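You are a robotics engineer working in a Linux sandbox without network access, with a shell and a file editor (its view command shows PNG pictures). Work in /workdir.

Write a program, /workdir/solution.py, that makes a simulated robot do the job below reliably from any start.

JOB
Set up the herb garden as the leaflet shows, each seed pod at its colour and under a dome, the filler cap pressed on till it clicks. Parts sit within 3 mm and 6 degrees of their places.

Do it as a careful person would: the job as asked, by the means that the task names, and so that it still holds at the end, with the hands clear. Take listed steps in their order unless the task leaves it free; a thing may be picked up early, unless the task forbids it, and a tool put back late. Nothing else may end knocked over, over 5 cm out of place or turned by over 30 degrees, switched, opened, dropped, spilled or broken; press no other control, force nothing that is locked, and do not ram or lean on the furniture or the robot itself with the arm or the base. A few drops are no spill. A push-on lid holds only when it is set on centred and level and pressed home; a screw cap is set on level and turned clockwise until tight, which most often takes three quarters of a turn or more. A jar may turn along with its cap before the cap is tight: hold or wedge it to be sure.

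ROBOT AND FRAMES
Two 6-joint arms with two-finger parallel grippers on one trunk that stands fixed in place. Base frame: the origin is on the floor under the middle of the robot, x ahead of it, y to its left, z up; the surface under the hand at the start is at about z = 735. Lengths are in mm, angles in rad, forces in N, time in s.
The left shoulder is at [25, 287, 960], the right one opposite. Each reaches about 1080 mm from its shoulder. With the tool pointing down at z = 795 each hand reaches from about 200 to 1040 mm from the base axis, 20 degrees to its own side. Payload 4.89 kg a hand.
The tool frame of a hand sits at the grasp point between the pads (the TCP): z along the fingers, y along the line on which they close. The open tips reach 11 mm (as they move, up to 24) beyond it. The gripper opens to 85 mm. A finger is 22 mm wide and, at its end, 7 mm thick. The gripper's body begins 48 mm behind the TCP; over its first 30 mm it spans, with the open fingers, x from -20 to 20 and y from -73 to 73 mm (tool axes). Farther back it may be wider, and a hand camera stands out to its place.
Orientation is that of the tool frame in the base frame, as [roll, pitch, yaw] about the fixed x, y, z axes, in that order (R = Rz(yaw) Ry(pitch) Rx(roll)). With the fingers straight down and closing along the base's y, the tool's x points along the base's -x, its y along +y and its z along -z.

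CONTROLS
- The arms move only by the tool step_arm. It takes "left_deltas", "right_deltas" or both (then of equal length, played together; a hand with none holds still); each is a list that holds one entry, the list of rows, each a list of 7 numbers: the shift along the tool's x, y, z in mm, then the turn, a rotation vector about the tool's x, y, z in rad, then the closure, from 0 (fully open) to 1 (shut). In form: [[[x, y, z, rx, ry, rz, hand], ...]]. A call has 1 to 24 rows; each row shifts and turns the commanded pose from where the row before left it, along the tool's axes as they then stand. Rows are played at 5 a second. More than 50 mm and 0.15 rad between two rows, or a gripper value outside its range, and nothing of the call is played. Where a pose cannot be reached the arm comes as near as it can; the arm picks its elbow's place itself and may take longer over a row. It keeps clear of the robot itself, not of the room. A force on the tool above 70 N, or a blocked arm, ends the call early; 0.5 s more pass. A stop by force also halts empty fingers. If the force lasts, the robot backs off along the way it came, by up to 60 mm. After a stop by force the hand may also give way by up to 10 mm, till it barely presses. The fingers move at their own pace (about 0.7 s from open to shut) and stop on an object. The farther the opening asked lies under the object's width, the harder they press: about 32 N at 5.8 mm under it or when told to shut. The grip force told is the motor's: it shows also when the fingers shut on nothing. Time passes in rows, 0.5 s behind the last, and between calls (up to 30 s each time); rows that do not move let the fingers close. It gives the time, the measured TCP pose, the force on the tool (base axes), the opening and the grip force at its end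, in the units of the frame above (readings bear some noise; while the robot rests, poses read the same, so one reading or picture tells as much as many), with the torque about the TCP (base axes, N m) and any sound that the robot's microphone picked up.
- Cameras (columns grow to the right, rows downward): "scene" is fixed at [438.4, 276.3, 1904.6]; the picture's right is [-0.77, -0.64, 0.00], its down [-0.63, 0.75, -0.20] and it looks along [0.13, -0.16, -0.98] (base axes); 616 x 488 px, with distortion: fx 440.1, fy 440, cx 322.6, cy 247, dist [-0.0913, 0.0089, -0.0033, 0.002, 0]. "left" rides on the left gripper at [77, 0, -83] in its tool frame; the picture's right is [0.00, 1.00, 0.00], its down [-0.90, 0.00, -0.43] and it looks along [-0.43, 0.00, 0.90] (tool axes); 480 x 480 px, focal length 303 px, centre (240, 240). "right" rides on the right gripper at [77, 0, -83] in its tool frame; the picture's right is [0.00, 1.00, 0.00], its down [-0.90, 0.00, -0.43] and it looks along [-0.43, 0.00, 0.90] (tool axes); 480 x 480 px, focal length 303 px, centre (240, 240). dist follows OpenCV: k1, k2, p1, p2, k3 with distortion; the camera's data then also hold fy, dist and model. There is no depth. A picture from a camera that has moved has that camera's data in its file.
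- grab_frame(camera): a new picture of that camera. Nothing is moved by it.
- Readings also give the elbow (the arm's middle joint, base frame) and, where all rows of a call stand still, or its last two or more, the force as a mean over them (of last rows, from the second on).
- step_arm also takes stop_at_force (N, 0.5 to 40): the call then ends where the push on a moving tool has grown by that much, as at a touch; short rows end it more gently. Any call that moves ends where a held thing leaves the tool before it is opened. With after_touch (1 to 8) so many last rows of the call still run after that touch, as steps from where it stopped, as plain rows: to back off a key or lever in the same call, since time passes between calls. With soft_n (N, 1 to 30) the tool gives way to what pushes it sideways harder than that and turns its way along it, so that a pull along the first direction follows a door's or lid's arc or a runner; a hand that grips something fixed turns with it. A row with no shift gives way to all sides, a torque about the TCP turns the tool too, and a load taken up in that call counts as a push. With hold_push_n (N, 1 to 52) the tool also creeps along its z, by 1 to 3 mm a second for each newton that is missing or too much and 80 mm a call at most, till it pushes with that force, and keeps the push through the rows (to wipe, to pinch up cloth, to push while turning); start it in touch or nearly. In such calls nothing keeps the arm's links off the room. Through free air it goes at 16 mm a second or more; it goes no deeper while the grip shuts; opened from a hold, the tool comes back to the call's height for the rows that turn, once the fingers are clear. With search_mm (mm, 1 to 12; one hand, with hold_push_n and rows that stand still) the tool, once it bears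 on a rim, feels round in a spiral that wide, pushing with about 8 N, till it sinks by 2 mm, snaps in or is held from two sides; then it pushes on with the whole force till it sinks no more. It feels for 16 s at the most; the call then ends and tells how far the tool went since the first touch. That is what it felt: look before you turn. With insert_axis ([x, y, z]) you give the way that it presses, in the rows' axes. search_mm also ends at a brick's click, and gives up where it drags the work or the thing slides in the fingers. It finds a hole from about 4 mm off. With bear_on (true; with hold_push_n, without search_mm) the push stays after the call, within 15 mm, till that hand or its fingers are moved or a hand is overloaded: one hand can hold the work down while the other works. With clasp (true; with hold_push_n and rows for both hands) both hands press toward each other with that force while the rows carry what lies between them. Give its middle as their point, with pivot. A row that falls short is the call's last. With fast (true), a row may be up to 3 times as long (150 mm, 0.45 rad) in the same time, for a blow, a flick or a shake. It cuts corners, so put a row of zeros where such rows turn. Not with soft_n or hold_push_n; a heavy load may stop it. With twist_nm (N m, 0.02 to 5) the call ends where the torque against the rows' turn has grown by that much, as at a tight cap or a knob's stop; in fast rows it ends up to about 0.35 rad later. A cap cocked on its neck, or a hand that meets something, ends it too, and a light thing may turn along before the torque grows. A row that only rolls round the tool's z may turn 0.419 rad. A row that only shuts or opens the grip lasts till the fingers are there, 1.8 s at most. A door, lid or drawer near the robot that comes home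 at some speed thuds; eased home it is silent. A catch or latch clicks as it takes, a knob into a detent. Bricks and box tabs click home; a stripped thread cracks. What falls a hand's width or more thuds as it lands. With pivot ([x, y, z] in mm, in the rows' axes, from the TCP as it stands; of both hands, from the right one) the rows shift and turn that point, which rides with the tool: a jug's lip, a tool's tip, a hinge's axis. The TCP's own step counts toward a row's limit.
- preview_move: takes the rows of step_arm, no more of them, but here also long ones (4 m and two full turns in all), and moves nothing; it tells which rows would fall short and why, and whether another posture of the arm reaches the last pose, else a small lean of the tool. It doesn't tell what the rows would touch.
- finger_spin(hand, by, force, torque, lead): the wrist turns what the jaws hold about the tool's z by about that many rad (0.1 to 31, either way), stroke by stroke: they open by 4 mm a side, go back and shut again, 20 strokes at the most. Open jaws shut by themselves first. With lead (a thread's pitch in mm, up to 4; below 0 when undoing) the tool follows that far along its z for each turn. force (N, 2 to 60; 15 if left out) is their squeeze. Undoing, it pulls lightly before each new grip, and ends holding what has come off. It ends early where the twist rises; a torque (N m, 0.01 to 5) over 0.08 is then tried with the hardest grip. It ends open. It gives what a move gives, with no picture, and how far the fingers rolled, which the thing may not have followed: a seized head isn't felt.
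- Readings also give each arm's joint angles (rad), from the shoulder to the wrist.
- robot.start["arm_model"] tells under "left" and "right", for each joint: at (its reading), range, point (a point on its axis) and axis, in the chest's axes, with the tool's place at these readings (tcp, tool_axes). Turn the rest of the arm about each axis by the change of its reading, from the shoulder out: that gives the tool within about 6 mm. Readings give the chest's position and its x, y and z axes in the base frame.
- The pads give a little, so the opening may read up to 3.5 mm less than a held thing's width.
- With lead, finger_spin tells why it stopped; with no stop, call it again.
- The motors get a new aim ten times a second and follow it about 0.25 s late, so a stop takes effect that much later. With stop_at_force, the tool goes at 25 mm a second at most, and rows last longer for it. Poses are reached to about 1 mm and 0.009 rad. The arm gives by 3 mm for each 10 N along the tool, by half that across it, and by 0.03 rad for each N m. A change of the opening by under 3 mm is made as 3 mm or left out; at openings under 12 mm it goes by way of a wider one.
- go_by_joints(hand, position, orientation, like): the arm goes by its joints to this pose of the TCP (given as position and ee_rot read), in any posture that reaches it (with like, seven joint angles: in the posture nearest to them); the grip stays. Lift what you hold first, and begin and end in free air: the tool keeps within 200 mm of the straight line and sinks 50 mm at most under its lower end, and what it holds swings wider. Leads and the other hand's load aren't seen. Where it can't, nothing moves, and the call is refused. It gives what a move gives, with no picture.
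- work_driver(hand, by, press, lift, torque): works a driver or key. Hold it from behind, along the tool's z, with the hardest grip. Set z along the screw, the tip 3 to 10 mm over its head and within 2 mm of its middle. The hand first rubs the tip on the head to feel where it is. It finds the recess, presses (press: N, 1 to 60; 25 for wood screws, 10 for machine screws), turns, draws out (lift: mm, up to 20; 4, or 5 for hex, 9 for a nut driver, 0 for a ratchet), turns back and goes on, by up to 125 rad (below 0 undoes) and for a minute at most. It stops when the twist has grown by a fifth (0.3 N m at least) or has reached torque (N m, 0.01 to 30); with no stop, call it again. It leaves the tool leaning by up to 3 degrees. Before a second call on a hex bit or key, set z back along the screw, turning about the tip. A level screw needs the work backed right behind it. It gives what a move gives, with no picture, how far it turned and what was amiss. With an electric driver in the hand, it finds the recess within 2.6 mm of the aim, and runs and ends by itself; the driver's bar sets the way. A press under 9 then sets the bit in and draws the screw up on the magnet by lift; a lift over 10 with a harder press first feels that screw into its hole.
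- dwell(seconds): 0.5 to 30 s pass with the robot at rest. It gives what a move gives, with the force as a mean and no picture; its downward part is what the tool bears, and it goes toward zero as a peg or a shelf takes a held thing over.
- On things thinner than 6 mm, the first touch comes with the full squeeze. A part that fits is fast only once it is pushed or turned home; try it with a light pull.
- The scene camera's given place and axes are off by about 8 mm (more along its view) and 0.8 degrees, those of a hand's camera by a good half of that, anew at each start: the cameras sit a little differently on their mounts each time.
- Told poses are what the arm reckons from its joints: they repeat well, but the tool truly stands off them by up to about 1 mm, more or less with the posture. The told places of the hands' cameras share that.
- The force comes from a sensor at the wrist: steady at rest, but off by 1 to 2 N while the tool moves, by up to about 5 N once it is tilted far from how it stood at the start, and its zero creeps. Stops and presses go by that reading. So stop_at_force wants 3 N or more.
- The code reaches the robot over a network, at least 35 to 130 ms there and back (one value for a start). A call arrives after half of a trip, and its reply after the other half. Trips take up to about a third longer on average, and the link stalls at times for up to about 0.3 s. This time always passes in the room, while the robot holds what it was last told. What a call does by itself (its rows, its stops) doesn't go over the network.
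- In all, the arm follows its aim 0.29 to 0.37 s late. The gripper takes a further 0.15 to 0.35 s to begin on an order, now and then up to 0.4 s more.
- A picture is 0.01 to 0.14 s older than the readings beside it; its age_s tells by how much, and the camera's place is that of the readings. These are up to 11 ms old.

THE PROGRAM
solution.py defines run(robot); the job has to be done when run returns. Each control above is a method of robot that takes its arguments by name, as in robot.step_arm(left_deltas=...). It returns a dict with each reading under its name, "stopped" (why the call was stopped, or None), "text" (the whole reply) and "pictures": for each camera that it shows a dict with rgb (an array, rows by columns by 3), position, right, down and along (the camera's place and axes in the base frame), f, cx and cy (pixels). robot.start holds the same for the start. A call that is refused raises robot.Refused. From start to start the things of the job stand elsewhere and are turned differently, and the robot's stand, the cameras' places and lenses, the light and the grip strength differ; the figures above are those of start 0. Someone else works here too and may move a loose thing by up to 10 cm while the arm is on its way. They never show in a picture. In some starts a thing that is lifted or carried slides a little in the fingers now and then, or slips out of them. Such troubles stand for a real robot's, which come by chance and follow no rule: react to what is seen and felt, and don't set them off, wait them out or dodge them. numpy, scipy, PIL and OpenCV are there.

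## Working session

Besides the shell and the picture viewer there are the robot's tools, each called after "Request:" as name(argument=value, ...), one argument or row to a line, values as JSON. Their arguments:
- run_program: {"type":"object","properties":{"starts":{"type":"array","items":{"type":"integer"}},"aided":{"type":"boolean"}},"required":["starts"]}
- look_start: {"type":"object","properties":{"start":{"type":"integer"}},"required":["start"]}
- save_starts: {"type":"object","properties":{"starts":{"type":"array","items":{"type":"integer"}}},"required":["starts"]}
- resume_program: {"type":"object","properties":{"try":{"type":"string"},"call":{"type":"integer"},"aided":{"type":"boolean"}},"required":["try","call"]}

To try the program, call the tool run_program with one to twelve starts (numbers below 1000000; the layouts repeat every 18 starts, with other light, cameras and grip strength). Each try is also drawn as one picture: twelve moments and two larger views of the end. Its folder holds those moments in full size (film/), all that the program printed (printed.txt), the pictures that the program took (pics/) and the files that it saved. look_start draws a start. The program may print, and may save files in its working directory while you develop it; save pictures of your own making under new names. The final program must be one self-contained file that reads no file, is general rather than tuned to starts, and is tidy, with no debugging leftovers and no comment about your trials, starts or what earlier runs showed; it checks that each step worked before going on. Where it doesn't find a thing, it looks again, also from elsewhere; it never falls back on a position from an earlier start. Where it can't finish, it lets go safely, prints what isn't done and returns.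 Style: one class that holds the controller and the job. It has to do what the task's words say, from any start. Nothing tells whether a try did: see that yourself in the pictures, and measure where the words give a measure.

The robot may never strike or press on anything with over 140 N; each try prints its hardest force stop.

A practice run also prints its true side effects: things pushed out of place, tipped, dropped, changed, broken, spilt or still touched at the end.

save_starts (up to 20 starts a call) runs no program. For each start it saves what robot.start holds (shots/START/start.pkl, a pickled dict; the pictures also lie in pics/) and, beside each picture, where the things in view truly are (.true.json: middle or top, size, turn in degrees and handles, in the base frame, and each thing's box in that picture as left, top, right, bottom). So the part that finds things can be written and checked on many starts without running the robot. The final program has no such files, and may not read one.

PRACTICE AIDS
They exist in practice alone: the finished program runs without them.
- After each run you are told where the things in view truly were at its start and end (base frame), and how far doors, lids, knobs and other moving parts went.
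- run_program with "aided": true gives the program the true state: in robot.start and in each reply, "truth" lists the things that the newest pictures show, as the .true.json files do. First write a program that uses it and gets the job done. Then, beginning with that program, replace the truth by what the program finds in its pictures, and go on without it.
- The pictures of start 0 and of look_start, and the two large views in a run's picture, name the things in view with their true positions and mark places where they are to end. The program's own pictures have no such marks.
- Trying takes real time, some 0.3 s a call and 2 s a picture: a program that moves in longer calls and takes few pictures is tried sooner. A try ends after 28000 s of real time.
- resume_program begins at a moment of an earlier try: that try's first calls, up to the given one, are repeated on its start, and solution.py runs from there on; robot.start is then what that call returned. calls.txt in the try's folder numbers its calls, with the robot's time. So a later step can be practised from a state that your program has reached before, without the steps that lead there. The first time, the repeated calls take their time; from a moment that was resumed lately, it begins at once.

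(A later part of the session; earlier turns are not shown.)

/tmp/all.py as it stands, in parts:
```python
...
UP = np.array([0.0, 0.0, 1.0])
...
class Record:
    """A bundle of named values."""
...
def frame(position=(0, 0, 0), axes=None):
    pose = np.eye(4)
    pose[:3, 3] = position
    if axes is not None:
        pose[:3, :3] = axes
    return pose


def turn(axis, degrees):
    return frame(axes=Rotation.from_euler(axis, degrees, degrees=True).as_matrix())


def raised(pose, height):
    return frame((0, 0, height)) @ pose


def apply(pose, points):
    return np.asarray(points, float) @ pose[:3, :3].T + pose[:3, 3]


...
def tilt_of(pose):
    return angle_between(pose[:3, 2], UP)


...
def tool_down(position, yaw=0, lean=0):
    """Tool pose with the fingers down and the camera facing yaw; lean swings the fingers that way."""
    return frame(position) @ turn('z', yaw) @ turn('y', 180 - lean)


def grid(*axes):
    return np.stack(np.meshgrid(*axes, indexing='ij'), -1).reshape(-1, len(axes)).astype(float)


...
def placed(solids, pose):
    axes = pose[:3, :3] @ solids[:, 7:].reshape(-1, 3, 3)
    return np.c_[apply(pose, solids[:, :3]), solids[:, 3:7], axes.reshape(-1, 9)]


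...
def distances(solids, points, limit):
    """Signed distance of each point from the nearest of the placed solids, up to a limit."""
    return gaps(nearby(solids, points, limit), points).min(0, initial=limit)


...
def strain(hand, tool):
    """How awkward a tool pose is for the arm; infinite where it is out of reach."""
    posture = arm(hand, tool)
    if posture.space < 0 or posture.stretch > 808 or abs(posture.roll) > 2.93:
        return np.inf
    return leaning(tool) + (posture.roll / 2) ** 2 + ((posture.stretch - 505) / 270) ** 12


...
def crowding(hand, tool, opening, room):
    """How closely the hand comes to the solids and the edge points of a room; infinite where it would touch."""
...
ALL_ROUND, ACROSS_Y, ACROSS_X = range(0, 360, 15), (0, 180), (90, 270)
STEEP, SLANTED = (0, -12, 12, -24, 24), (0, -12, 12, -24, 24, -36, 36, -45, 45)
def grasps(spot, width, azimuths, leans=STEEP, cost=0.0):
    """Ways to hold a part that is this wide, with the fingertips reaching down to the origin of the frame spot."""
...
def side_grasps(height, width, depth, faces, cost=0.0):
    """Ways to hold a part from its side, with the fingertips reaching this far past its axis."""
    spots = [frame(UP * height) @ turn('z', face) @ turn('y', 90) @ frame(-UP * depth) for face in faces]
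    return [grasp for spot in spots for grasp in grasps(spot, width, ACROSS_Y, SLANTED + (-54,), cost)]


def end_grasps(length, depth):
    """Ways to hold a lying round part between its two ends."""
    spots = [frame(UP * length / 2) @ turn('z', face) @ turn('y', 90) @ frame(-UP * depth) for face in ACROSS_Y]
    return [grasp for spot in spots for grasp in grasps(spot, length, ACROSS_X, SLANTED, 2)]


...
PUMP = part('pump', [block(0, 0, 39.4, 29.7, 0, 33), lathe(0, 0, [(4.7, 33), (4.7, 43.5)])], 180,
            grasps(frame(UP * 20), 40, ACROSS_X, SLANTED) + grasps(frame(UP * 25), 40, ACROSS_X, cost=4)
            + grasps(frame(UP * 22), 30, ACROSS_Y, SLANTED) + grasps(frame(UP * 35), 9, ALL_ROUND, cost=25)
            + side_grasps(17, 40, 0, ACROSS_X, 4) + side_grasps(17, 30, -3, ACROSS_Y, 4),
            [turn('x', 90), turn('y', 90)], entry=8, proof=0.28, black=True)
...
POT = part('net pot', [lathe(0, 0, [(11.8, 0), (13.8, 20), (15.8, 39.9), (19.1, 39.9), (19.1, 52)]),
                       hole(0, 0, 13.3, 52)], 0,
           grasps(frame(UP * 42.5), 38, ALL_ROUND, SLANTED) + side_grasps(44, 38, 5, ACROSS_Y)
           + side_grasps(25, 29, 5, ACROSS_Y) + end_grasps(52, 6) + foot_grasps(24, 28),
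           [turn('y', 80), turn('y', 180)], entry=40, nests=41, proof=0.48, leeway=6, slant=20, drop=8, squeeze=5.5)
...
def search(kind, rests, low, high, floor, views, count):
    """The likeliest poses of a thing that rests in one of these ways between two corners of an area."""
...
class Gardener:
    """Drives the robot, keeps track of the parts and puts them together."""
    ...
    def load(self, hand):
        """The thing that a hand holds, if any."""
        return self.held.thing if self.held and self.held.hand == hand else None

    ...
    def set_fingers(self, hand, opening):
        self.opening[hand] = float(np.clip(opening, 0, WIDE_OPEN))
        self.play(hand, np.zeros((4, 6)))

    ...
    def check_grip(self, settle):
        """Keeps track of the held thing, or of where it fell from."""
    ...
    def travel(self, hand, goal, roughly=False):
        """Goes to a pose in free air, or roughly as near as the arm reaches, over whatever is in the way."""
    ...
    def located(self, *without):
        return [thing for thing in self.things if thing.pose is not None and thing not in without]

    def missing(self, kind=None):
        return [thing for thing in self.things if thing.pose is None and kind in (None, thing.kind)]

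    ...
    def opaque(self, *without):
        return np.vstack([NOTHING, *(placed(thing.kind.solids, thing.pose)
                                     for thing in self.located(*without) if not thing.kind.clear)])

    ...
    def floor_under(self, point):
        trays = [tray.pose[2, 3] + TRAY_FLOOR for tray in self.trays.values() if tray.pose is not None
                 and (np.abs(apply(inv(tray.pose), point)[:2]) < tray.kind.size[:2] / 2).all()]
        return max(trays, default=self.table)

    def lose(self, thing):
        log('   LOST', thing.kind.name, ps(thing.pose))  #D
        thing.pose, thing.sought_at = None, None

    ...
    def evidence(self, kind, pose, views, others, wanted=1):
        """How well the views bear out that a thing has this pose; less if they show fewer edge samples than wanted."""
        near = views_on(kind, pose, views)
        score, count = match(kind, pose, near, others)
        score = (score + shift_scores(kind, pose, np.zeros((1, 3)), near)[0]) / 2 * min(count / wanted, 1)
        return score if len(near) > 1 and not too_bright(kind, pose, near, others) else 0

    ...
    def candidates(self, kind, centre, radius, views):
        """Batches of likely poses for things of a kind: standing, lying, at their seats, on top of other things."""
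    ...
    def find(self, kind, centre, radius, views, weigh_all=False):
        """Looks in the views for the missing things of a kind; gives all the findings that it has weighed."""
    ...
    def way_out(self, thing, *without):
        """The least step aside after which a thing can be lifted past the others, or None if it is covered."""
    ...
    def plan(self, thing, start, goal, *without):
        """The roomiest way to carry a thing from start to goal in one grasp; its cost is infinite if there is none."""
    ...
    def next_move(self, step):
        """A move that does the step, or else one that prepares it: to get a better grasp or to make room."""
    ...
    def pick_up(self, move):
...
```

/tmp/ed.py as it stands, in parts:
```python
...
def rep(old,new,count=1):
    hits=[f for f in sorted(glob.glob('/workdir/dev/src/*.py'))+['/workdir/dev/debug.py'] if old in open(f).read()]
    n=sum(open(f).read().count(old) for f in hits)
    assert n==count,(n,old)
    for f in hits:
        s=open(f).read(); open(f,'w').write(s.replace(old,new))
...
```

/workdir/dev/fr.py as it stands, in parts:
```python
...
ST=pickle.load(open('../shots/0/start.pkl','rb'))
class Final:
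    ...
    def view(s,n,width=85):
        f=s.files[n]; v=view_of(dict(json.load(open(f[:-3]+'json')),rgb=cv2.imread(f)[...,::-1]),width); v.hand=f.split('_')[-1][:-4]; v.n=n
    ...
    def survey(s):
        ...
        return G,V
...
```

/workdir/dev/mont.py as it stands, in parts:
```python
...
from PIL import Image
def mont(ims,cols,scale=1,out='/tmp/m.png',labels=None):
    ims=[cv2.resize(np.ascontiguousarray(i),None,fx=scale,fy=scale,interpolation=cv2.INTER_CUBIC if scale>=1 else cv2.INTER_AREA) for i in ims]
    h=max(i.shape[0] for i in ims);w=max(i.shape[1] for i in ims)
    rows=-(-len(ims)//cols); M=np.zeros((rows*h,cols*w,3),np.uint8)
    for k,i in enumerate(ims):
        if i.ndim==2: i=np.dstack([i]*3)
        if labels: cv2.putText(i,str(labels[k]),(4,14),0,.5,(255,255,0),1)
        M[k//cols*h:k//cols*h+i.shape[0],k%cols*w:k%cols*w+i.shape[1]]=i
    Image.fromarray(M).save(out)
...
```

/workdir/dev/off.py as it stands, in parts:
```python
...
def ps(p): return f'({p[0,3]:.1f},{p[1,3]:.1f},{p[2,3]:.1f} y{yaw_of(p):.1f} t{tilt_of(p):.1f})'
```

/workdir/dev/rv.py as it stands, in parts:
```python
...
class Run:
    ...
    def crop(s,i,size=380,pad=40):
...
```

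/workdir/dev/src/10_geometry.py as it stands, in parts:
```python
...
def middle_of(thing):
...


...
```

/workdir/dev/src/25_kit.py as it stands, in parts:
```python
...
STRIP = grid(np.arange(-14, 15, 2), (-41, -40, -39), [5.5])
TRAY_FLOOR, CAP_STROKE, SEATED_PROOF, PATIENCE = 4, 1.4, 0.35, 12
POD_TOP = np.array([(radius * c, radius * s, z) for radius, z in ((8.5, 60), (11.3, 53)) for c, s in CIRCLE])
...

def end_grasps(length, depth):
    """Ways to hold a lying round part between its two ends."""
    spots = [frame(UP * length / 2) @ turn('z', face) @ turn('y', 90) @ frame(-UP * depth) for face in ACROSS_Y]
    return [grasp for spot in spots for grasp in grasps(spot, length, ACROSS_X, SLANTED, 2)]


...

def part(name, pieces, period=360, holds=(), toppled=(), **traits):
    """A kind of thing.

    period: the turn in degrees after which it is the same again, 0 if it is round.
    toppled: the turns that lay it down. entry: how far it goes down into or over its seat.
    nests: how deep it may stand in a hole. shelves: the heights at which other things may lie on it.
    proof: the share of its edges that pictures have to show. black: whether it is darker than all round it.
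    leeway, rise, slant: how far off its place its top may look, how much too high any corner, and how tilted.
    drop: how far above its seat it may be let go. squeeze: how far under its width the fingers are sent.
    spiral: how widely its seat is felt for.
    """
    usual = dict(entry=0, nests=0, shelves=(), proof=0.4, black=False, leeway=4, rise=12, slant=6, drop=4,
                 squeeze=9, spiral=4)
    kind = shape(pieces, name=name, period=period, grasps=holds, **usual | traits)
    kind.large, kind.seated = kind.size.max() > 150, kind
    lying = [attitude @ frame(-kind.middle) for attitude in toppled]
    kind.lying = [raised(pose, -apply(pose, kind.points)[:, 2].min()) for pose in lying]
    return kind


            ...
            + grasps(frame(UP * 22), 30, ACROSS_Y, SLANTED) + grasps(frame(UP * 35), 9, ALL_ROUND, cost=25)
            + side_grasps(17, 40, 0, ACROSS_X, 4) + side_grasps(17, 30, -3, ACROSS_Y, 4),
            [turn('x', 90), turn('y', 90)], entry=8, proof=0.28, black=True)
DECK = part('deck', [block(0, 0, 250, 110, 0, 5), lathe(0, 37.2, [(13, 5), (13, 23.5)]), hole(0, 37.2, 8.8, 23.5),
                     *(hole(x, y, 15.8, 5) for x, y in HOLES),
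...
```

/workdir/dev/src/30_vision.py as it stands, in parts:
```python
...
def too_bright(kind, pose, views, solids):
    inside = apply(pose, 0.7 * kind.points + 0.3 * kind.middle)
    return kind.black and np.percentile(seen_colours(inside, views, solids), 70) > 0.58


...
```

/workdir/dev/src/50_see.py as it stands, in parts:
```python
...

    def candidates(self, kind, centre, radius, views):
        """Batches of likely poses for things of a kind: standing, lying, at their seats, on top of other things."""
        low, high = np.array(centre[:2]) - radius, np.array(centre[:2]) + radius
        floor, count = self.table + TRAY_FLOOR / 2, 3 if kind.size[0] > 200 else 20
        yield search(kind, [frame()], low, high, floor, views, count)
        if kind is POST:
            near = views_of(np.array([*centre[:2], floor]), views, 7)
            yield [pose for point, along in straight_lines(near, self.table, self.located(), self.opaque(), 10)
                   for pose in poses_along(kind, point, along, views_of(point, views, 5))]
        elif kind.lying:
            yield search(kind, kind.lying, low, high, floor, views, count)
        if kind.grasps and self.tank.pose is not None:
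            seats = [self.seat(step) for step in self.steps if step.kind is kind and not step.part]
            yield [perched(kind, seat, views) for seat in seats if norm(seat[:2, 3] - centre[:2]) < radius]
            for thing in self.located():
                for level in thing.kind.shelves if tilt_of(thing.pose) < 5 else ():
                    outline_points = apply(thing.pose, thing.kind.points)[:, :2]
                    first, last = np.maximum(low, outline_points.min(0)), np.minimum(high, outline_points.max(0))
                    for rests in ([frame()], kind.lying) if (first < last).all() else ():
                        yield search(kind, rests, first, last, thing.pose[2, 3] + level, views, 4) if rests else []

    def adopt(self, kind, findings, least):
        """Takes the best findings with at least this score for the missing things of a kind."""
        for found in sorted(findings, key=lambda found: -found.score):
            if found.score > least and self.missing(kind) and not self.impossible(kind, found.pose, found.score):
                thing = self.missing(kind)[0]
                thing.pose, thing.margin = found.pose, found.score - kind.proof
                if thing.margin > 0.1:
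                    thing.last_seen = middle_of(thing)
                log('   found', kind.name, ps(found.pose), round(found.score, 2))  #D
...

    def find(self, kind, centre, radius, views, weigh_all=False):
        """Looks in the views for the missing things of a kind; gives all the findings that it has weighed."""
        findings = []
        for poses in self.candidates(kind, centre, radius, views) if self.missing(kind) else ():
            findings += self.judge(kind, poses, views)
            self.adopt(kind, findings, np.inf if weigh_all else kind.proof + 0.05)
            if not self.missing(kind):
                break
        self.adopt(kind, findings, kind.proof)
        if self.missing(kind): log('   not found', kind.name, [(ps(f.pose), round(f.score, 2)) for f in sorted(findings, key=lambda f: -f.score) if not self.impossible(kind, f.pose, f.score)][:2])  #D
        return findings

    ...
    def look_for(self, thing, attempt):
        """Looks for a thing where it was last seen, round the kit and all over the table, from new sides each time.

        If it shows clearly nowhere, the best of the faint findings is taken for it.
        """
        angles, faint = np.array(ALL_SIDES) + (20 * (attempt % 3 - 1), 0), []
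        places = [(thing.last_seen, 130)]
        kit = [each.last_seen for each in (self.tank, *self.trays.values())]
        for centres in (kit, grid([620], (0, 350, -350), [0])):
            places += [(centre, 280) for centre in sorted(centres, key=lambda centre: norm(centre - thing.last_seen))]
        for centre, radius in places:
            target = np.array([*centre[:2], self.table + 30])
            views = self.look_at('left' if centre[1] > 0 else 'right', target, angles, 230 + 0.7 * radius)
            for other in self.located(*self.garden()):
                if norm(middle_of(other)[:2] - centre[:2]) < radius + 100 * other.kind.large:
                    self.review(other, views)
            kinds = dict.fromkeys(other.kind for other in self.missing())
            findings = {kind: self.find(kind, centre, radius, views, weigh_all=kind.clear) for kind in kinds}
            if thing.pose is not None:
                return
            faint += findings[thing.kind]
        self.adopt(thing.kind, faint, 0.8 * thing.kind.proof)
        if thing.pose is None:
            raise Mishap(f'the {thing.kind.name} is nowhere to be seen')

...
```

```bash
cd /workdir/dev; cat src/10_geometry.py; cat > p93.py <<'E'
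from fr import *
R=Final('047_start93'); G=Gardener(Record(start=ST))
for t,p in zip(G.things,pickle.load(open('/tmp/p93.pkl','rb'))):
    t.pose=p
    if p is not None: t.last_seen=middle_of(t)
pump=[t for t in G.things if t.kind is PUMP][0]; c=middle_of(pump); pump.pose=None
E
cat > a.py <<'E'
from p93 import *
W=[R.view(n) for n in range(35,40)]
F=G.find(PUMP,c,130,W); pickle.dump(pump.pose,open('/tmp/pump93.pkl','wb')); print(pump.pose)
t=time.time(); m=G.next_move(G.steps[0]); print(m.cost,time.time()-t,G.way_out(pump))
if m.cost<np.inf: print(m.thing.kind.name,m.hand,m.grasp.width,m.grasp.pose)
cv2.imwrite('/tmp/m.png',np.hstack([crop(PUMP,pump.pose,v,340,pad=50) for v in W])[...,::-1])
E
timeout 500 python a.py
```

```text
# ---------------------------------------------------------------- poses (4 x 4 matrices, mm)

def unit(v):
    return v / (np.linalg.norm(v, axis=-1, keepdims=True) + 1e-12)


def frame(position=(0, 0, 0), axes=None):
    pose = np.eye(4)
    pose[:3, 3] = position
    if axes is not None:
        pose[:3, :3] = axes
    return pose


def turn(axis, degrees):
    return frame(axes=Rotation.from_euler(axis, degrees, degrees=True).as_matrix())


def raised(pose, height):
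    return frame((0, 0, height)) @ pose


def apply(pose, points):
    return np.asarray(points, float) @ pose[:3, :3].T + pose[:3, 3]


def nudged(pose, twist, pivot):
    """The pose shifted by twist[:3] and turned by the rotation vector twist[3:] about a point."""
    axes = Rotation.from_rotvec(twist[3:]).as_matrix()
    return frame(pivot + twist[:3] - axes @ pivot, axes) @ pose


def angle_between(a, b):
    return np.degrees(np.arccos(np.clip(unit(a) @ unit(b), -1, 1)))


def tilt_of(pose):
    return angle_between(pose[:3, 2], UP)


def yaw_of(pose):
    return np.degrees(np.arctan2(pose[1, 0], pose[0, 0]))


def spacing(one, two):
    return norm(one[:3, 3] - two[:3, 3])


def middle_of(thing):
    return apply(thing.pose, thing.kind.middle)


def tool_down(position, yaw=0, lean=0):
    """Tool pose with the fingers down and the camera facing yaw; lean swings the fingers that way."""
    return frame(position) @ turn('z', yaw) @ turn('y', 180 - lean)


def grid(*axes):
    return np.stack(np.meshgrid(*axes, indexing='ij'), -1).reshape(-1, len(axes)).astype(float)


# ---------------------------------------------------------------- shapes
# A piece is (solids, edges). A solid is a box or a cylinder: middle, half sizes, is round, nine axes' entries.
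# An edge sample is a point, the normals of the two faces that meet there, and how squarely both faces
# must be seen for it to show where it is not part of the outline.
MARK, SHARP, SMOOTH = 0.0, 0.15, 1.0


def straight_edge(a, b, normal_1, normal_2, sort=SHARP):
    a, b = np.array(a, float), np.array(b, float)
    length = np.linalg.norm(b - a)
    count = int(min(length / 2.9, 8 + length / 9.7)) + 1
    return [[*(a + (b - a) * (i + 0.5) / count), *normal_1, *normal_2, sort] for i in range(count)]


def outline(x, y, width, depth, z, facing=1, outward=1, sort=SHARP):
    """Edges round a level rectangle."""
    edges = []
    for nx, ny in ((1, 0), (0, 1), (-1, 0), (0, -1)):
        ends = [(x + (nx - s * ny) * width / 2, y + (ny + s * nx) * depth / 2, z) for s in (-1, 1)]
        edges += straight_edge(*ends, (0, 0, facing), (nx * outward, ny * outward, 0), sort)
    return edges


def solid(x, y, width, depth, low, high, is_round=False):
    return [x, y, (low + high) / 2, width / 2, depth / 2, (high - low) / 2, is_round, *np.eye(3).ravel()]


def block(x, y, width, depth, low, high):
    edges = outline(x, y, width, depth, high) + outline(x, y, width, depth, low, -1)
    for sx, sy in grid((-1, 1), (-1, 1)):
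        corner = (x + sx * width / 2, y + sy * depth / 2)
        edges += straight_edge((*corner, low), (*corner, high), (sx, 0, 0), (0, sy, 0))
    return [solid(x, y, width, depth, low, high)], edges


def walls(x, y, width, depth, low, high, thickness):
    """A rectangular tube of these outer sizes."""
    solids = []
    for side in (-0.5, 0.5):
        solids += [solid(x + side * (width - thickness), y, thickness, depth, low, high),
                   solid(x, y + side * (depth - thickness), width, thickness, low, high)]
    mouth = outline(x, y, width - 2 * thickness, depth - 2 * thickness, high, outward=-1, sort=MARK)
    return solids, block(x, y, width, depth, low, high)[1] + mouth


def hole(x, y, radius, z):
    return [], [[x + radius * c, y + radius * s, z, 0, 0, 1, -c, -s, 0, MARK] for c, s in CIRCLE]


def lathe(x, y, profile):
    """A solid of revolution from (radius, height) pairs, listed from the foot up."""
    profile = np.array(profile, float)
    steps = np.diff(profile, axis=0)
    normals = np.vstack([(0, -1), unit(np.c_[steps[:, 1], -steps[:, 0]]), (0, 1)])
    solids, edges = [], []
    for (radius, z), below, above in zip(profile, normals, normals[1:]):
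        edges += [[*((x, y) + radius * out), z, *(below[0] * out), below[1], *(above[0] * out), above[1],
                   SHARP if below @ above < 0.5 else SMOOTH] for out in CIRCLE]
    for (r0, z0), (r1, z1), (across, up) in zip(profile, profile[1:], normals[1:]):
        if z1 > z0:
            solids.append(solid(x, y, 2 * min(r0, r1), 2 * min(r0, r1), z0, z1, True))
            for one, two in zip(CIRCLE, np.roll(CIRCLE, 1, axis=0)):
                out = unit(one + two)
                edges += straight_edge((*((x, y) + r0 * out), z0), (*((x, y) + r1 * out), z1),
                                       (*(across * one), up), (*(across * two), up), SMOOTH)
    return solids, edges


def shape(pieces, clear=False, **traits):
    """A rigid body made of these pieces; clear tells whether one sees through it."""
    solids = np.array([row for piece in pieces for row in piece[0]], float).reshape(-1, 16)
    edges = np.array([row for piece in pieces for row in piece[1]], float)
    low, high = edges[:, :3].min(0), edges[:, :3].max(0)
    points = edges[np.unique(np.round(edges[:, :3] / 4), axis=0, return_index=True)[1], :3]
    return Record(solids=solids, edges=edges, points=points, middle=(low + high) / 2, size=high - low, clear=clear,
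                  **traits)


def with_edges(kind, edges, **changes):
    return Record(**vars(kind) | changes | {'edges': edges})


def placed(solids, pose):
    axes = pose[:3, :3] @ solids[:, 7:].reshape(-1, 3, 3)
    return np.c_[apply(pose, solids[:, :3]), solids[:, 3:7], axes.reshape(-1, 9)]


def grown(solids, margin):
    return np.c_[solids[:, :3], solids[:, 3:6] + margin, solids[:, 6:]]


def as_piece(kind, pose):
    """A shape in this pose, as a piece of a larger one."""
    edges, axes = kind.edges, pose[:3, :3].T
    moved = np.c_[apply(pose, edges[:, :3]), edges[:, 3:6] @ axes, edges[:, 6:9] @ axes, edges[:, 9]]
    return placed(kind.solids, pose), moved


def in_solid_axes(solids, points):
    return (points[None] - solids[:, None, :3]) @ solids[:, 7:].reshape(-1, 3, 3)


def gaps(solids, points):
    """Signed distance of each of the placed solids (rows) from each of the points (columns)."""
    local = np.abs(in_solid_axes(solids, points))
    is_round = solids[:, 6] > 0
    local[is_round, :, 0] = np.hypot(local[is_round, :, 0], local[is_round, :, 1])
    local[is_round, :, 1] = 0
    x, y, z = np.moveaxis(local - solids[:, None, 3:6], -1, 0)
    outside = np.sqrt(np.maximum(x, 0) ** 2 + np.maximum(y, 0) ** 2 + np.maximum(z, 0) ** 2)
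    return outside + np.minimum(np.maximum(np.maximum(x, y), z), 0)


def nearby(solids, points, margin):
    """Those of the placed solids that may come within the margin of the points."""
    extent = (np.abs(solids[:, 7:].reshape(-1, 3, 3)) @ solids[:, 3:6, None])[..., 0] + margin
    low, high = points.min(0, initial=np.inf), points.max(0, initial=-np.inf)
    return solids[((solids[:, :3] + extent > low) & (solids[:, :3] - extent < high)).all(1)]


def distances(solids, points, limit):
    """Signed distance of each point from the nearest of the placed solids, up to a limit."""
    return gaps(nearby(solids, points, limit), points).min(0, initial=limit)


def hidden(solids, points, eye):
    """Which of the points have one of the placed solids between them and the eye."""
    if not len(solids) or not len(points):
        return np.zeros(len(points), bool)
    start = in_solid_axes(solids, points)
    way = in_solid_axes(solids, eye[None]) - start + 1e-9
    half = solids[:, None, 3:6] - 0.3
    crossings = np.stack([(-half - start) / way, (half - start) / way])
    enter, leave = crossings.min(0).max(-1), crossings.max(0).min(-1)
    a = (way[..., :2] ** 2).sum(-1)
    b = (way[..., :2] * start[..., :2]).sum(-1)
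    root = np.sqrt(np.maximum(b * b - a * ((start[..., :2] ** 2).sum(-1) - half[..., 0] ** 2), 0))
    is_round = solids[:, 6:7] > 0
    enter = np.where(is_round, np.maximum(enter, (-b - root) / a), enter)
    leave = np.where(is_round, np.minimum(leave, (-b + root) / a), leave)
    return (np.maximum(enter, 0) < np.minimum(leave, 1)).any(0)


[[ -0.25   0.92   0.31 291.03]
 [ -0.05   0.31  -0.95 396.26]
 [ -0.97  -0.25  -0.03 762.68]
 [  0.     0.     0.     1.  ]]
inf 23.020069122314453 [0. 0. 0.]
```

View /tmp/m.png

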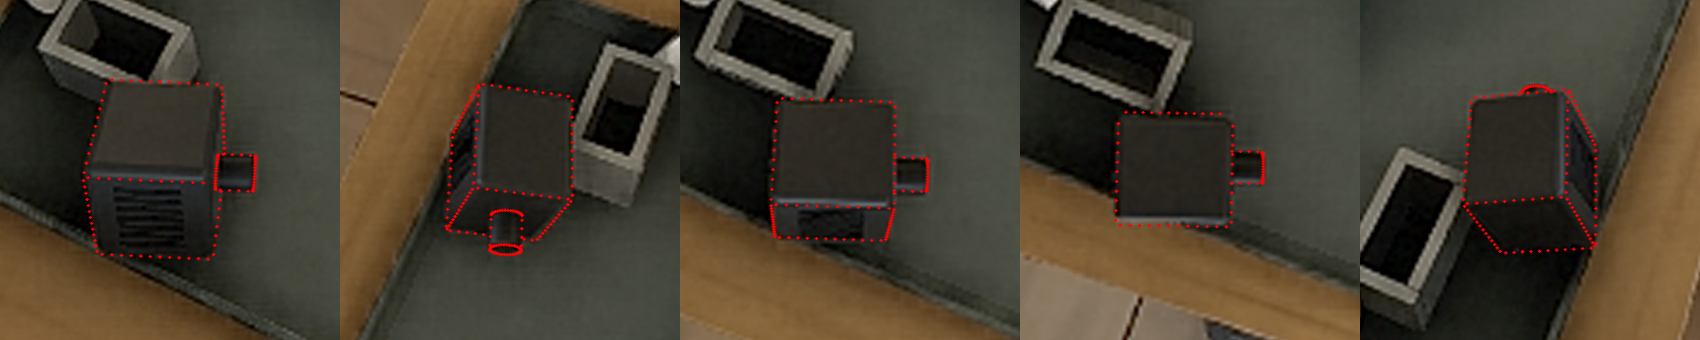

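```bash
cd /workdir; grep -c . /dev/null; grep -H "slipped" runs/*/printed.txt | cut -c1-120 | sort | uniq -c; ls runs | wc -l; grep -l "grip " runs/*/printed.txt | wc -l; cat dev/build.py; cat dev/debug.py | head -80
```

```text
0
170
0
import sys,glob,re
a=dict(x.split('=') for x in sys.argv[1:])
s=''.join(open(f).read() for f in sorted(glob.glob('/workdir/dev/src/*.py')))
if 'final' in a:
    s=''.join(l for l in s.splitlines(True) if not l.rstrip().endswith('#D'))
else:
    r=list(zip(a['run'].split(','),map(int,a['call'].split(',')))) if 'run' in a else None
    s+=f"\nRESUME={r}\nSTOP_AT={a.get('stop',99)}\n"+open('/workdir/dev/debug.py').read()+(open(a['extra']).read() if 'extra' in a else '')
compile(s,'s','exec'); open('/workdir/solution.py','w').write(s); print(len(s.splitlines()),'lines')


# ======== development harness
import pickle, time, os, sys, traceback
np.set_printoptions(suppress=True, precision=2, linewidth=200)
cv2.setNumThreads(1)
_LOG = open('log.txt', 'w'); _CALLS = [0]; _META = []; _TRUTH = []; _FITS = []; _T0 = time.time()
_KINDS = {**TRAYS, **{k.name: k for k in (TANK, LEAFLET, PUMP, DECK, CAP, POT, POD, DOME, POST, HOOD)}}
def _kn(k): return next(n for n, v in _KINDS.items() if v is k)
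def log(*a): print(*a, file=_LOG, flush=True)
def ps(p): return f'({p[0,3]:.1f},{p[1,3]:.1f},{p[2,3]:.1f} y{yaw_of(p):.1f} t{tilt_of(p):.1f})'
class _P(pickle.Pickler):
    def persistent_id(s, o):
        if o is Record: return 'Record'
        return next((n for n, v in _KINDS.items() if v is o), None)
class _U(pickle.Unpickler):
    def persistent_load(s, n): return Record if n == 'Record' else _KINDS[n]
class _Stop(BaseException): pass
def checkpoint(G, step):
    i = G.steps.index(step)
    if G.held is None or True: log(f'== step {i} {step.kind.name} call {_CALLS[0]} t={G.reading["time"]:.0f} real={time.time()-_T0:.0f} cpu={time.process_time():.0f}')
    os.makedirs('ck', exist_ok=True)
    _P(open(f'ck/{_CALLS[0]}.pkl', 'wb')).dump({k: v for k, v in G.__dict__.items() if k != 'robot'})
    pickle.dump((_META, _FITS), open('meta.pkl', 'wb'))
    if i >= STOP_AT: raise _Stop
def resume(G):
    if RESUME:
        C = [(_U(open(f'/workdir/runs/{r}/ck/{c}.pkl', 'rb')).load(), c) for r, c in RESUME]
        d, _CALLS[0] = min(C, key=lambda x: abs(x[0]['reading']['time'] - G.robot.start['time']) + sum(norm(np.subtract(x[0]['reading'][h + '_position'], G.robot.start[h + '_position'])) for h in HANDS))
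        G.__dict__.update(d)
        for a, b in zip(G.steps, leaflet_steps()): a.offset = b.offset
        G.reading = G.robot.start
    return RESUME
def keep_view(G, hand, view, picture):
    view.hand = hand; view.n = len(_META); os.makedirs('v', exist_ok=True)
    cv2.imwrite(f'v/{view.n}.png', np.asarray(picture['rgb'])[..., ::-1])
    _META.append(dict({k: v for k, v in picture.items() if k != 'rgb'}, hand=view.hand, fingers=view.fingers, mount=G.mount[view.hand], width=G.width(hand), truth=list(_TRUTH), aim=G.aim[view.hand], call=_CALLS[0], things=[(_kn(t.kind), t.pose) for t in G.things]))
def note_fit(G, tag, thing, pose, view):
    others = G.opaque(thing); sc, n = match(thing.kind, pose, [view], others); R = G.aim[view.hand][:3, :3]
    d = (apply(pose, thing.kind.middle) - apply(thing.pose, thing.kind.middle)) @ R
    r = np.degrees(Rotation.from_matrix(pose[:3, :3] @ thing.pose[:3, :3].T).as_rotvec()) @ R
    tr = ''
    if tag in ('held', 'confirm'):
        c = apply(pose, thing.kind.middle); near = [t for t in _TRUTH if t['name'][-3:] == thing.kind.name[-3:] and norm(t['centre'] - c) < 30]
        if near: t = min(near, key=lambda t: norm(t['centre'] - c)); tr = f" TRUE d={((t['centre'] - c) @ R).round(1)} t{t['tilt']}"
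    log(f'   {tag}#{len(_FITS)} {thing.kind.name} v{view.n} {sc:.2f}/{n} d={d.round(1)} r={r.round(1)}{tr}')
    _FITS.append(dict(tag=tag, kind=_kn(thing.kind), before=thing.pose, pose=pose, view=view.n, others=others, score=sc, count=n, d=d, r=r))
def note_hold(G, thing, before, now, gain, moved, view, score):
    R = view.tool[:3, :3]; p = apply(view.tool, (0, 0, 14)); D = now @ inv(before)
    log(f'   hold {score - gain:.2f} gain {gain:.2f} moved {moved:.1f} d={((apply(D, p) - p) @ R).round(1)} r={(np.degrees(Rotation.from_matrix(D[:3, :3]).as_rotvec()) @ R).round(1)}')
def note_seat(G, step, pose, score, count, fine, views):
    k = step.kind; L = inv(G.seat(step)) @ pose; d = apply(L, k.middle) - k.middle
    log(f'   sits#{len(_FITS)} {k.name} {G.steps.index(step)} v{views[-1].n}x{len(views)} {score:.2f}/{count} d={d.round(1)} y{yaw_of(L):.1f} t{tilt_of(pose):.1f} {"" if fine else "BAD"}')
    _FITS.append(dict(tag='sits', kind=_kn(k), before=G.seat(step), pose=pose, view=views[-1].n, nv=len(views), others=G.opaque(step.part), score=score, count=count, d=d, step=G.steps.index(step)))
def note_move(m):
    if m.cost == np.inf: return log('   no plan')
    a, b = (angle_between((p @ m.grasp.pose)[:3, 2], -UP) for p in (m.thing.pose, m.goal))
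    log(f'   plan {m.thing.kind.name}{ps(m.thing.pose)} {"" if m.step else "PARK" + ps(m.goal)} {m.hand} c{m.cost:.0f} ({m.pick.cost:.0f},{m.place.cost:.0f}) w{m.grasp.width} o{m.pick.opening}/{m.place.opening} lean {a:.0f}/{b:.0f}')
class _Proxy:
    def __init__(s, r): s._r = r; s.start = r.start; s.Refused = r.Refused
    def __getattr__(s, n):
        def call(**k):
            _CALLS[0] += 1
            o = getattr(s._r, n)(**k)
            extra = {a: b for a, b in o.items() if not a.startswith(('left_', 'right_', 'chest', 'stopped')) and 'joints allow' not in a and a not in ('time', 'text', 'stopped', 'pictures', 'truth')}
            if n == 'grab_frame': _TRUTH[:] = o.get('truth') or []
            if o.get('heard'): log('   heard', _CALLS[0], o['heard'])
            return o
        return call
_run = run
def run(robot):
    import faulthandler; faulthandler.dump_traceback_later(2400, exit=True, file=_LOG)
    try: _run(_Proxy(robot))
    except _Stop: pass
    except Exception: log(traceback.format_exc()); print('CRASH', traceback.format_exc()[-200:])
    finally: faulthandler.cancel_dump_traceback_later(); pickle.dump((_META, _FITS), open('meta.pkl', 'wb')); log(f'END calls {_CALLS[0]} real={time.time()-_T0:.0f} cpu={time.process_time():.0f}')
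```

```bash
cd /workdir; ls runs/*/log.txt | wc -l; grep -H "slipped" runs/*/log.txt | cut -c6-120 | sort | uniq -c; echo; grep -h "^   grip True" runs/*/log.txt | wc -l; cat dev/tip.py | head -40
```

```text
103
      1 011_start0/log.txt:   MISHAP the pump slipped out of the fingers
      1 012_start9/log.txt:   MISHAP the pump slipped out of the fingers
      1 013_start3/log.txt:   MISHAP the net pot slipped out of the fingers
      1 013_start4/log.txt:   MISHAP the pump slipped out of the fingers
      1 015_start19/log.txt:   MISHAP the lamp hood slipped out of the fingers
      1 015_start19/log.txt:   MISHAP the net pot slipped out of the fingers
      1 018_start27/log.txt:   MISHAP the pump slipped out of the fingers
      1 019_start32/log.txt:   MISHAP the pump slipped out of the fingers
      1 021_start45/log.txt:   MISHAP the pump slipped out of the fingers
      1 028_start156/log.txt:   MISHAP the dome slipped out of the fingers
      1 028_start170/log.txt:   MISHAP the deck slipped out of the fingers

1457

# dev scenario: lay parts down / turn them over on purpose, then let the program recover
TIP_KIND = KIND_; TIP_PLAN = PLAN_
_work = Gardener.work
def work(self):
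    kind = TIP_KIND
    for thing, tilts in zip(sorted(self.loose(kind), key=lambda t: abs(t.pose[1, 3])), TIP_PLAN):
        for n, tilt in enumerate(tilts):
            for attempt in range(3):
                try:
                    if thing.pose is None: self.look_for(thing, attempt)
                    if tilt < 0:
                        move = self.plan(thing, thing.pose, thing.pose); self.pick_up(move); h = move.hand
                        c = self.aim[h][:3, 3] + 0.45 * (self.tank.pose[:3, 3] - self.aim[h][:3, 3])
                        self.travel(h, frame((*c[:2], self.table - tilt), self.aim[h][:3, :3])); self.check_grip(False)
                        self.set_fingers(h, move.grasp.width + 9); self.held = None; self.lose(thing); self.move(h, raised(self.aim[h], 100)); log('   TIP dropped')
                    elif abs(tilt_of(thing.pose) - tilt) > 25 or tilt == 0:
                        spots = list(self.free_spots(thing)); moves = []
                        for s in spots:
                            if abs(tilt_of(s) - tilt) < 15:
                                m = self.plan(thing, thing.pose, s)
                                if m.cost < np.inf and tilts[n + 1:]:
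                                    m.cost += min(self.plan(thing, s, u).cost for u in spots if abs(tilt_of(u) - tilts[n + 1]) < 15)
                                moves.append(m)
                        move = min(moves, key=cost_of); note_move(move)
                        if move.cost == np.inf: break
                        self.pick_up(move); self.set_down(move); log('   TIP set', tilt)
                    self.look_for(thing, attempt); break
                except Mishap as m: log('   TIP MISHAP', m)
    log('   TIP done')
    return _work(self)
Gardener.work = work
```

```bash
cd /workdir/dev; cat ed.py; cat > cov.py <<'E'
from p93 import *
rng=np.random.default_rng(1)
for t in G.things:
    if t.kind is POT and t.pose is not None and tilt_of(t.pose)>20: t.pose=None
def eg(length,depth,faces,cost):
    spots = [frame(UP * length / 2) @ turn('z', face) @ turn('y', 90) @ frame(-UP * depth) for face in faces]
    return [grasp for spot in spots for grasp in grasps(spot, length, ACROSS_X, SLANTED, cost)]
base=list(PUMP.grasps)
sets={'base':base,'end33':eg(33,-7,(0,90,180,270),6),'end43':eg(44,4,(0,90,180,270),6),'shallow':side_grasps(17,30,-10,ACROSS_Y,12)+side_grasps(17,40,-7,ACROSS_X,12)}
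where=sys.argv[1]; T=G.trays['left'].pose if where=='tray' else G.tank.pose
res=[];t0=time.time()
while len(res)<120 and time.time()-t0<450:
    rest=[frame(),*PUMP.lying][k:=rng.integers(3)]
    p=(rng.uniform(-125,60),rng.uniform(-150,-55),4.2) if where=='tray' else (rng.uniform(-110,110),rng.uniform(-50,50),9.2)
    pose=T@frame(p)@turn('z',rng.uniform(0,360))@rest
    room=G.room(pump); pts=apply(pose,PUMP.points); pts=pts[pts[:,2]>pts[:,2].min()+4]
    gap=min(distances(room.solids,pts,9).min(),distances(placed(PUMP.solids,pose),room.points[room.points[:,2]>pts[:,2].min()],9).min())
    if not 0<gap<3.5: continue
    pump.pose=pose; row=[]
    for n,s in sets.items():
        PUMP.grasps=s; row.append(G.plan(pump,pose,pose).cost)
        if n=='base' and row[0]<80: row+=[np.inf]*(len(sets)-1); break
    res.append([k,*row])
res=np.array(res); ok=res[:,1:]<np.inf
print(where,len(res),'base',ok[:,0].mean().round(2),*[f'{n} {(ok[:,0]|ok[:,i]).mean():.2f}' for i,n in enumerate(sets) if i],'all',ok.any(1).mean().round(2),'end33+shallow',ok[:,[0,1,3]].any(1).mean().round(2),'left by rest',[int((~ok.any(1))[res[:,0]==k].sum()) for k in range(3)])
E
(timeout 560 python cov.py tray & timeout 560 python cov.py tank; wait)
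```

```text
import glob
def rep(old,new,count=1):
    hits=[f for f in sorted(glob.glob('/workdir/dev/src/*.py'))+['/workdir/dev/debug.py'] if old in open(f).read()]
    n=sum(open(f).read().count(old) for f in hits)
    assert n==count,(n,old)
    for f in hits:
        s=open(f).read(); open(f,'w').write(s.replace(old,new))
def block(start,end,new):
    hits=[f for f in sorted(glob.glob('/workdir/dev/src/*.py')) if start in open(f).read()]
    assert len(hits)==1,(hits,start)
    s=open(hits[0]).read(); assert s.count(start)==1,start
    a=s.index(start); b=s.index(end,a+1) if end else len(s)
    open(hits[0],'w').write(s[:a]+new+s[b:])
tray 120 base 0.76 end33 0.99 end43 0.90 shallow 0.84 all 0.99 end33+shallow 0.99 left by rest [0, 0, 1]
tank 120 base 0.52 end33 0.67 end43 0.58 shallow 0.57 all 0.7 end33+shallow 0.7 left by rest [0, 11, 25]
```

```bash
cd /workdir/dev; cat > e.py <<'E'
from ed import *
rep('''def end_grasps(length, depth):
    """Ways to hold a lying round part between its two ends."""
    spots = [frame(UP * length / 2) @ turn('z', face) @ turn('y', 90) @ frame(-UP * depth) for face in ACROSS_Y]
    return [grasp for spot in spots for grasp in grasps(spot, length, ACROSS_X, SLANTED, 2)]
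''','''def end_grasps(length, depth, faces=ACROSS_Y, cost=2):
    """Ways to hold a lying part between its two ends."""
    spots = [frame(UP * length / 2) @ turn('z', face) @ turn('y', 90) @ frame(-UP * depth) for face in faces]
    return [grasp for spot in spots for grasp in grasps(spot, length, ACROSS_X, SLANTED, cost)]
''')
rep('''            + side_grasps(17, 40, 0, ACROSS_X, 4) + side_grasps(17, 30, -3, ACROSS_Y, 4),
            [turn('x', 90), turn('y', 90)], entry=8''','''            + side_grasps(17, 40, 0, ACROSS_X, 4) + side_grasps(17, 30, -3, ACROSS_Y, 4)
            + end_grasps(33, -7, ACROSS_X + ACROSS_Y, 6),
            [turn('x', 90), turn('y', 90), turn('y', 145)], entry=8''')
rep('''    lying = [attitude @ frame(-kind.middle) for attitude in toppled]
    kind.lying = [raised(pose, -apply(pose, kind.points)[:, 2].min()) for pose in lying]
    return kind
''','''    return kind
''')
rep('''    kind.large, kind.seated = kind.size.max() > 150, kind
''','''    kind.large, kind.seated, kind.lying = kind.size.max() > 150, kind, on_floor(kind, toppled)
''')
rep('''def part(name, pieces''','''def on_floor(kind, attitudes):
    """The poses with these attitudes in which a thing touches the floor and has its middle above the origin."""
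    poses = [frame(axes=attitude[:3, :3]) @ frame(-kind.middle) for attitude in attitudes]
    return [raised(pose, -apply(pose, kind.points)[:, 2].min()) for pose in poses]


def propped(kind):
    """The ways in which a thing may rest with one side on something else."""
    angles = np.arange(-30, 31, 15)
    tilts = grid(angles if kind.period else [0], angles)
    return on_floor(kind, [turn('xy', tilt) @ rest for rest in (frame(), *kind.lying) for tilt in tilts if tilt.any()])


def part(name, pieces''')
rep('''    def candidates(self, kind, centre, radius, views):
        """Batches of likely poses for things of a kind: standing, lying, at their seats, on top of other things."""
''','''    def candidates(self, kind, centre, radius, views, findings):
        """Batches of likely poses for things of a kind.

        They stand, lie, are at their seats, are on top of other things, or are propped up near the findings so far.
        """
''')
rep('''views, 4) if rests else []
''','''views, 4) if rests else []
        if kind.grasps and not kind.large:
            solids, spots = self.opaque(), []
            for found in sorted(findings, key=lambda found: -found.score):
                spot = apply(found.pose, kind.middle)
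                if distances(solids, spot[None], 9)[0] > 4 and all(norm(spot - other) > 25 for other in spots):
                    spots.append(spot)
            for spot in spots[:3]:
                yield search(kind, propped(kind), spot[:2] - 30, spot[:2], self.floor_under(spot), views, 2)
''')
rep('self.candidates(kind, centre, radius, views) if','self.candidates(kind, centre, radius, views, findings) if')
rep("weigh_all=kind.clear) for","weigh_all=kind.clear or kind.black) for")
rep("= 4, 1.4, 0.35, 12","= 4, 1.4, 0.35, 20")
E
python e.py; cat > a.py <<'E'
from p93 import *
VERB[0]=1; true=pickle.load(open('/tmp/pump93.pkl','rb'))
for a in map(int,sys.argv[1:]):
    pump.pose=None; W=[R.view(n) for n in range(a,a+5)]
    t=time.time(); F=G.find(PUMP,c,130,W,True); print(a,round(time.time()-t),'true ev',round(G.evidence(PUMP,true,W,G.opaque(pump),130),2),[(apply(f.pose,PUMP.middle).round(),round(f.score,2)) for f in F[-6:]])
    if pump.pose is not None: print('  off',(inv(true)@pump.pose)[:3,3].round(1),np.degrees(Rotation.from_matrix((inv(true)@pump.pose)[:3,:3]).as_rotvec()).round(1))
E
(timeout 500 python a.py 29 35 & timeout 500 python a.py 40 45; wait)
```

```text
   found pump (290.4,395.5,762.6 y-168.1 t91.3) 0.47
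29 79 true ev 0.39 [(array([296., 375., 762.]), np.float64(0.47)), (array([293., 385., 762.]), np.float64(0.41)), (array([296., 420., 756.]), np.float64(0.25)), (array([300., 406., 760.]), np.float64(0.25)), (array([325., 234., 760.]), 0), (array([324., 242., 759.]), 0)]
  off [ 0.2 -0.8  0.6] [ 2.1  0.1 -2.8]
   found pump (291.0,396.3,762.6 y-168.6 t91.8) 0.52
35 78 true ev 0.52 [(array([298., 376., 762.]), np.float64(0.52)), (array([292., 407., 762.]), np.float64(0.22)), (array([290., 430., 760.]), np.float64(0.29)), (array([296., 406., 757.]), np.float64(0.26)), (array([298., 376., 762.]), np.float64(0.52)), (array([290., 428., 760.]), np.float64(0.29))]
  off [ 0.1 -0.  -0. ] [-0.  -0.  -0.2]
   found pump (290.9,395.8,761.9 y-168.0 t91.7) 0.52
40 77 true ev 0.51 [(array([298., 375., 761.]), np.float64(0.52)), (array([292., 407., 767.]), np.float64(0.26)), (array([293., 428., 763.]), np.float64(0.28)), (array([292., 414., 766.]), np.float64(0.28)), (array([290., 415., 769.]), np.float64(0.32)), (array([290., 433., 749.]), np.float64(0.28))]
  off [ 0.8 -0.1  0.4] [-0.1 -0.2 -0.4]
   found pump (291.1,396.0,762.6 y-172.5 t92.7) 0.51
45 82 true ev 0.5 [(array([288., 422., 758.]), np.float64(0.28)), (array([288., 411., 760.]), np.float64(0.32)), (array([298., 375., 762.]), np.float64(0.51)), (array([288., 411., 762.]), np.float64(0.26)), (array([324., 234., 752.]), 0), (array([319., 216., 759.]), 0)]
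  off [ 0.1 -0.   0.2] [ 0.1  1.  -0.1]
```

```bash
cd /workdir/dev; cat > e.py <<'E'
from ed import *
rep('''    def find(self, kind, centre, radius, views, weigh_all=False):
        """Looks in the views for the missing things of a kind; gives all the findings that it has weighed."""
''','''    def find(self, kind, centre, radius, views, margin=0.05):
        """Looks in the views for the missing things of a kind; gives all the findings that it has weighed.

        A finding that exceeds the proof by the margin is taken without waiting for better ones.
        """
''')
rep("np.inf if weigh_all else kind.proof + 0.05","kind.proof + margin")
rep("weigh_all=kind.clear or kind.black) for","np.inf if kind.clear else 0.17) for")
rep("if kind.grasps and not kind.large:\n            solids","if kind.grasps and not (kind.large or kind.clear):\n            solids")
rep('''    tilts = grid(angles if kind.period else [0], angles)
    return on_floor(kind, [turn('xy', tilt) @ rest for rest in (frame(), *kind.lying) for tilt in tilts if tilt.any()])
''','''    tilts = [turn('xy', tilt) for tilt in grid(angles if kind.period else [0], angles) if 0 < norm(tilt) < 35]
    return on_floor(kind, [tilt @ rest for rest in (frame(), *kind.lying) for tilt in tilts])
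''')
E
python e.py; cat sv.py; cat dm.py; cat lf.py | head -30; ls /tmp/*.txt /tmp/*.log 2>/dev/null
```

```text
from fr import *
for name in sys.argv[1:]:
    R=Final(name); G,V=R.survey()
    P=[t for t in G.things if t.kind is POST][0]; p0=P.pose; P.pose=None
    c=G.trays['left'].pose[:3,3]; F=[]
    for poses in G.candidates(POST,c,240,V): F+=G.judge(POST,poses,V); break
    F=[f for f in sorted(F,key=lambda f:-f.score) if not G.impossible(POST,f.pose,f.score)]
    gh=[f.score for f in F if p0 is None or spacing(f.pose,p0)>15]
    P.pose=p0
    print(name[:3],name[9:],None if p0 is None else (ps(p0),round(float(P.margin+POST.proof),2)),'ghost',round(max(gh+[0]),2),[t.kind.name for t in G.missing() if R.N==16 or t.kind is not LEAFLET],flush=True)
from fr import *
for name in sys.argv[1:]:
    R=Final(name); G,V=R.survey(); out=[]
    for th in [t for t in G.things if t.kind in (DOME,POT) and t.pose is not None]:
        p=th.pose; th.pose=None; c=apply(p,th.kind.middle)
        up=max((f.score for f in G.judge(th.kind,search(th.kind,[frame()],c[:2]-10,c[:2]+10,737,V,2),V)),default=0)
        ly=max((f.score for f in G.judge(th.kind,search(th.kind,th.kind.lying,c[:2]-25,c[:2]+25,737,V,4),V) if not G.impossible(th.kind,f.pose,f.score)),default=0)
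        th.pose=p; out.append(f'{up:.2f}/{ly:.2f}'+('!' if tilt_of(p)>5 or ly>up-.05 else ''))
    print(name,[t.kind.name for t in G.missing()],[(t.kind.name,round(tilt_of(t.pose))) for t in G.located() if tilt_of(t.pose)>5],*out,flush=True)
from fr import *
for name in sys.argv[1:]:
    R=Final(name); p=R.pts; a=p[:,2]-735
    q=p[(a>85)&(a<330)&(norm(p[:,:2],axis=1)<1350)]
    L=upright_board(q,735)
    print(R.name,len(p),len(q),np.round(L[:,:6]), np.round(L[:,[8,11,14]],2))
/tmp/b1_0.txt
/tmp/b1_1.txt
/tmp/grips.txt
/tmp/mc.txt
/tmp/sv_after.txt
/tmp/sv_before.txt
```

```bash
cd /workdir/dev; sed -i "s#glob.glob('/workdir/dev/src/\*.py')#glob.glob(os.environ.get('SRC','/workdir/dev/src')+'/*.py')#" off.py; cat > sv2.py <<'E'
from fr import *
for name in sys.argv[1:]:
    R=Final(name); t=time.time(); G,V=R.survey()
    print(name,[t.kind.name for t in G.missing()],[(t.kind.name,ps(t.pose)) for t in G.located() if tilt_of(t.pose)>5],round(sum(t.pose.sum() for t in G.located()),1),'|',round(time.time()-t),flush=True)
E
ls /tmp/src_v9; N=$(ls ../runs | grep -E '^04[67]')
(python sv2.py $N > /tmp/sv_after.txt 2>&1 & SRC=/tmp/src_v9 python sv2.py $N > /tmp/sv_before.txt 2>&1; wait); diff <(cut -d'|' -f1 /tmp/sv_before.txt) <(cut -d'|' -f1 /tmp/sv_after.txt) && echo identical; cut -c1-200 /tmp/sv_after.txt
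```

```text
00_head.py
10_geometry.py
20_robot.py
25_kit.py
30_vision.py
35_calib.py
40_move.py
50_see.py
60_plan.py
70_handle.py
Still running in the background as job /tmp/bash_jobs.1000/d7c9a031e471 (pid 16370).
```

```bash
cd /workdir/dev; cat > pd.py <<'E'

# dev scenario: let the pump fall at random spots, then let the program recover
_work = Gardener.work
def work(self):
    step = self.steps[0]; rng = np.random.default_rng(int(abs(self.robot.start['left_position'][0]) * 10))
    for n in range(5):
        try: log('   DROP result FAILED', _work(self)); return
        except _Stop: log('   DROP result ok, tries', step.tries)
        if n == 4 or time.time() - _T0 > 1500: break
        pump, step.part, step.tries = step.part, None, 0
        try:
            move = self.plan(pump, pump.pose, pump.pose); self.pick_up(move); h = move.hand
            if n == 1: p = apply(self.tank.pose, (rng.uniform(-90, 60), rng.uniform(-25, 25), 135))
            else: p = apply(self.trays['left'].pose, (rng.uniform(-20, 135), rng.uniform(-115, -85), rng.uniform(90, 150)))
            tools = [tool_down(p, rng.uniform(-70, 70), rng.uniform(-45, 45)) for _ in range(40)]
            self.travel(h, next(t for t in tools if strain(h, t) + crowding(h, t, 49, self.room(pump)) < 40)); self.check_grip(False)
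            self.set_fingers(h, move.grasp.width + 9); self.held = None; self.lose(pump); self.move(h, raised(self.aim[h], 130)); log('   DROP made', n)
        except (Mishap, StopIteration) as m: log('   DROP MISHAP', m)
Gardener.work = work
E
```

```text
(no output)
```

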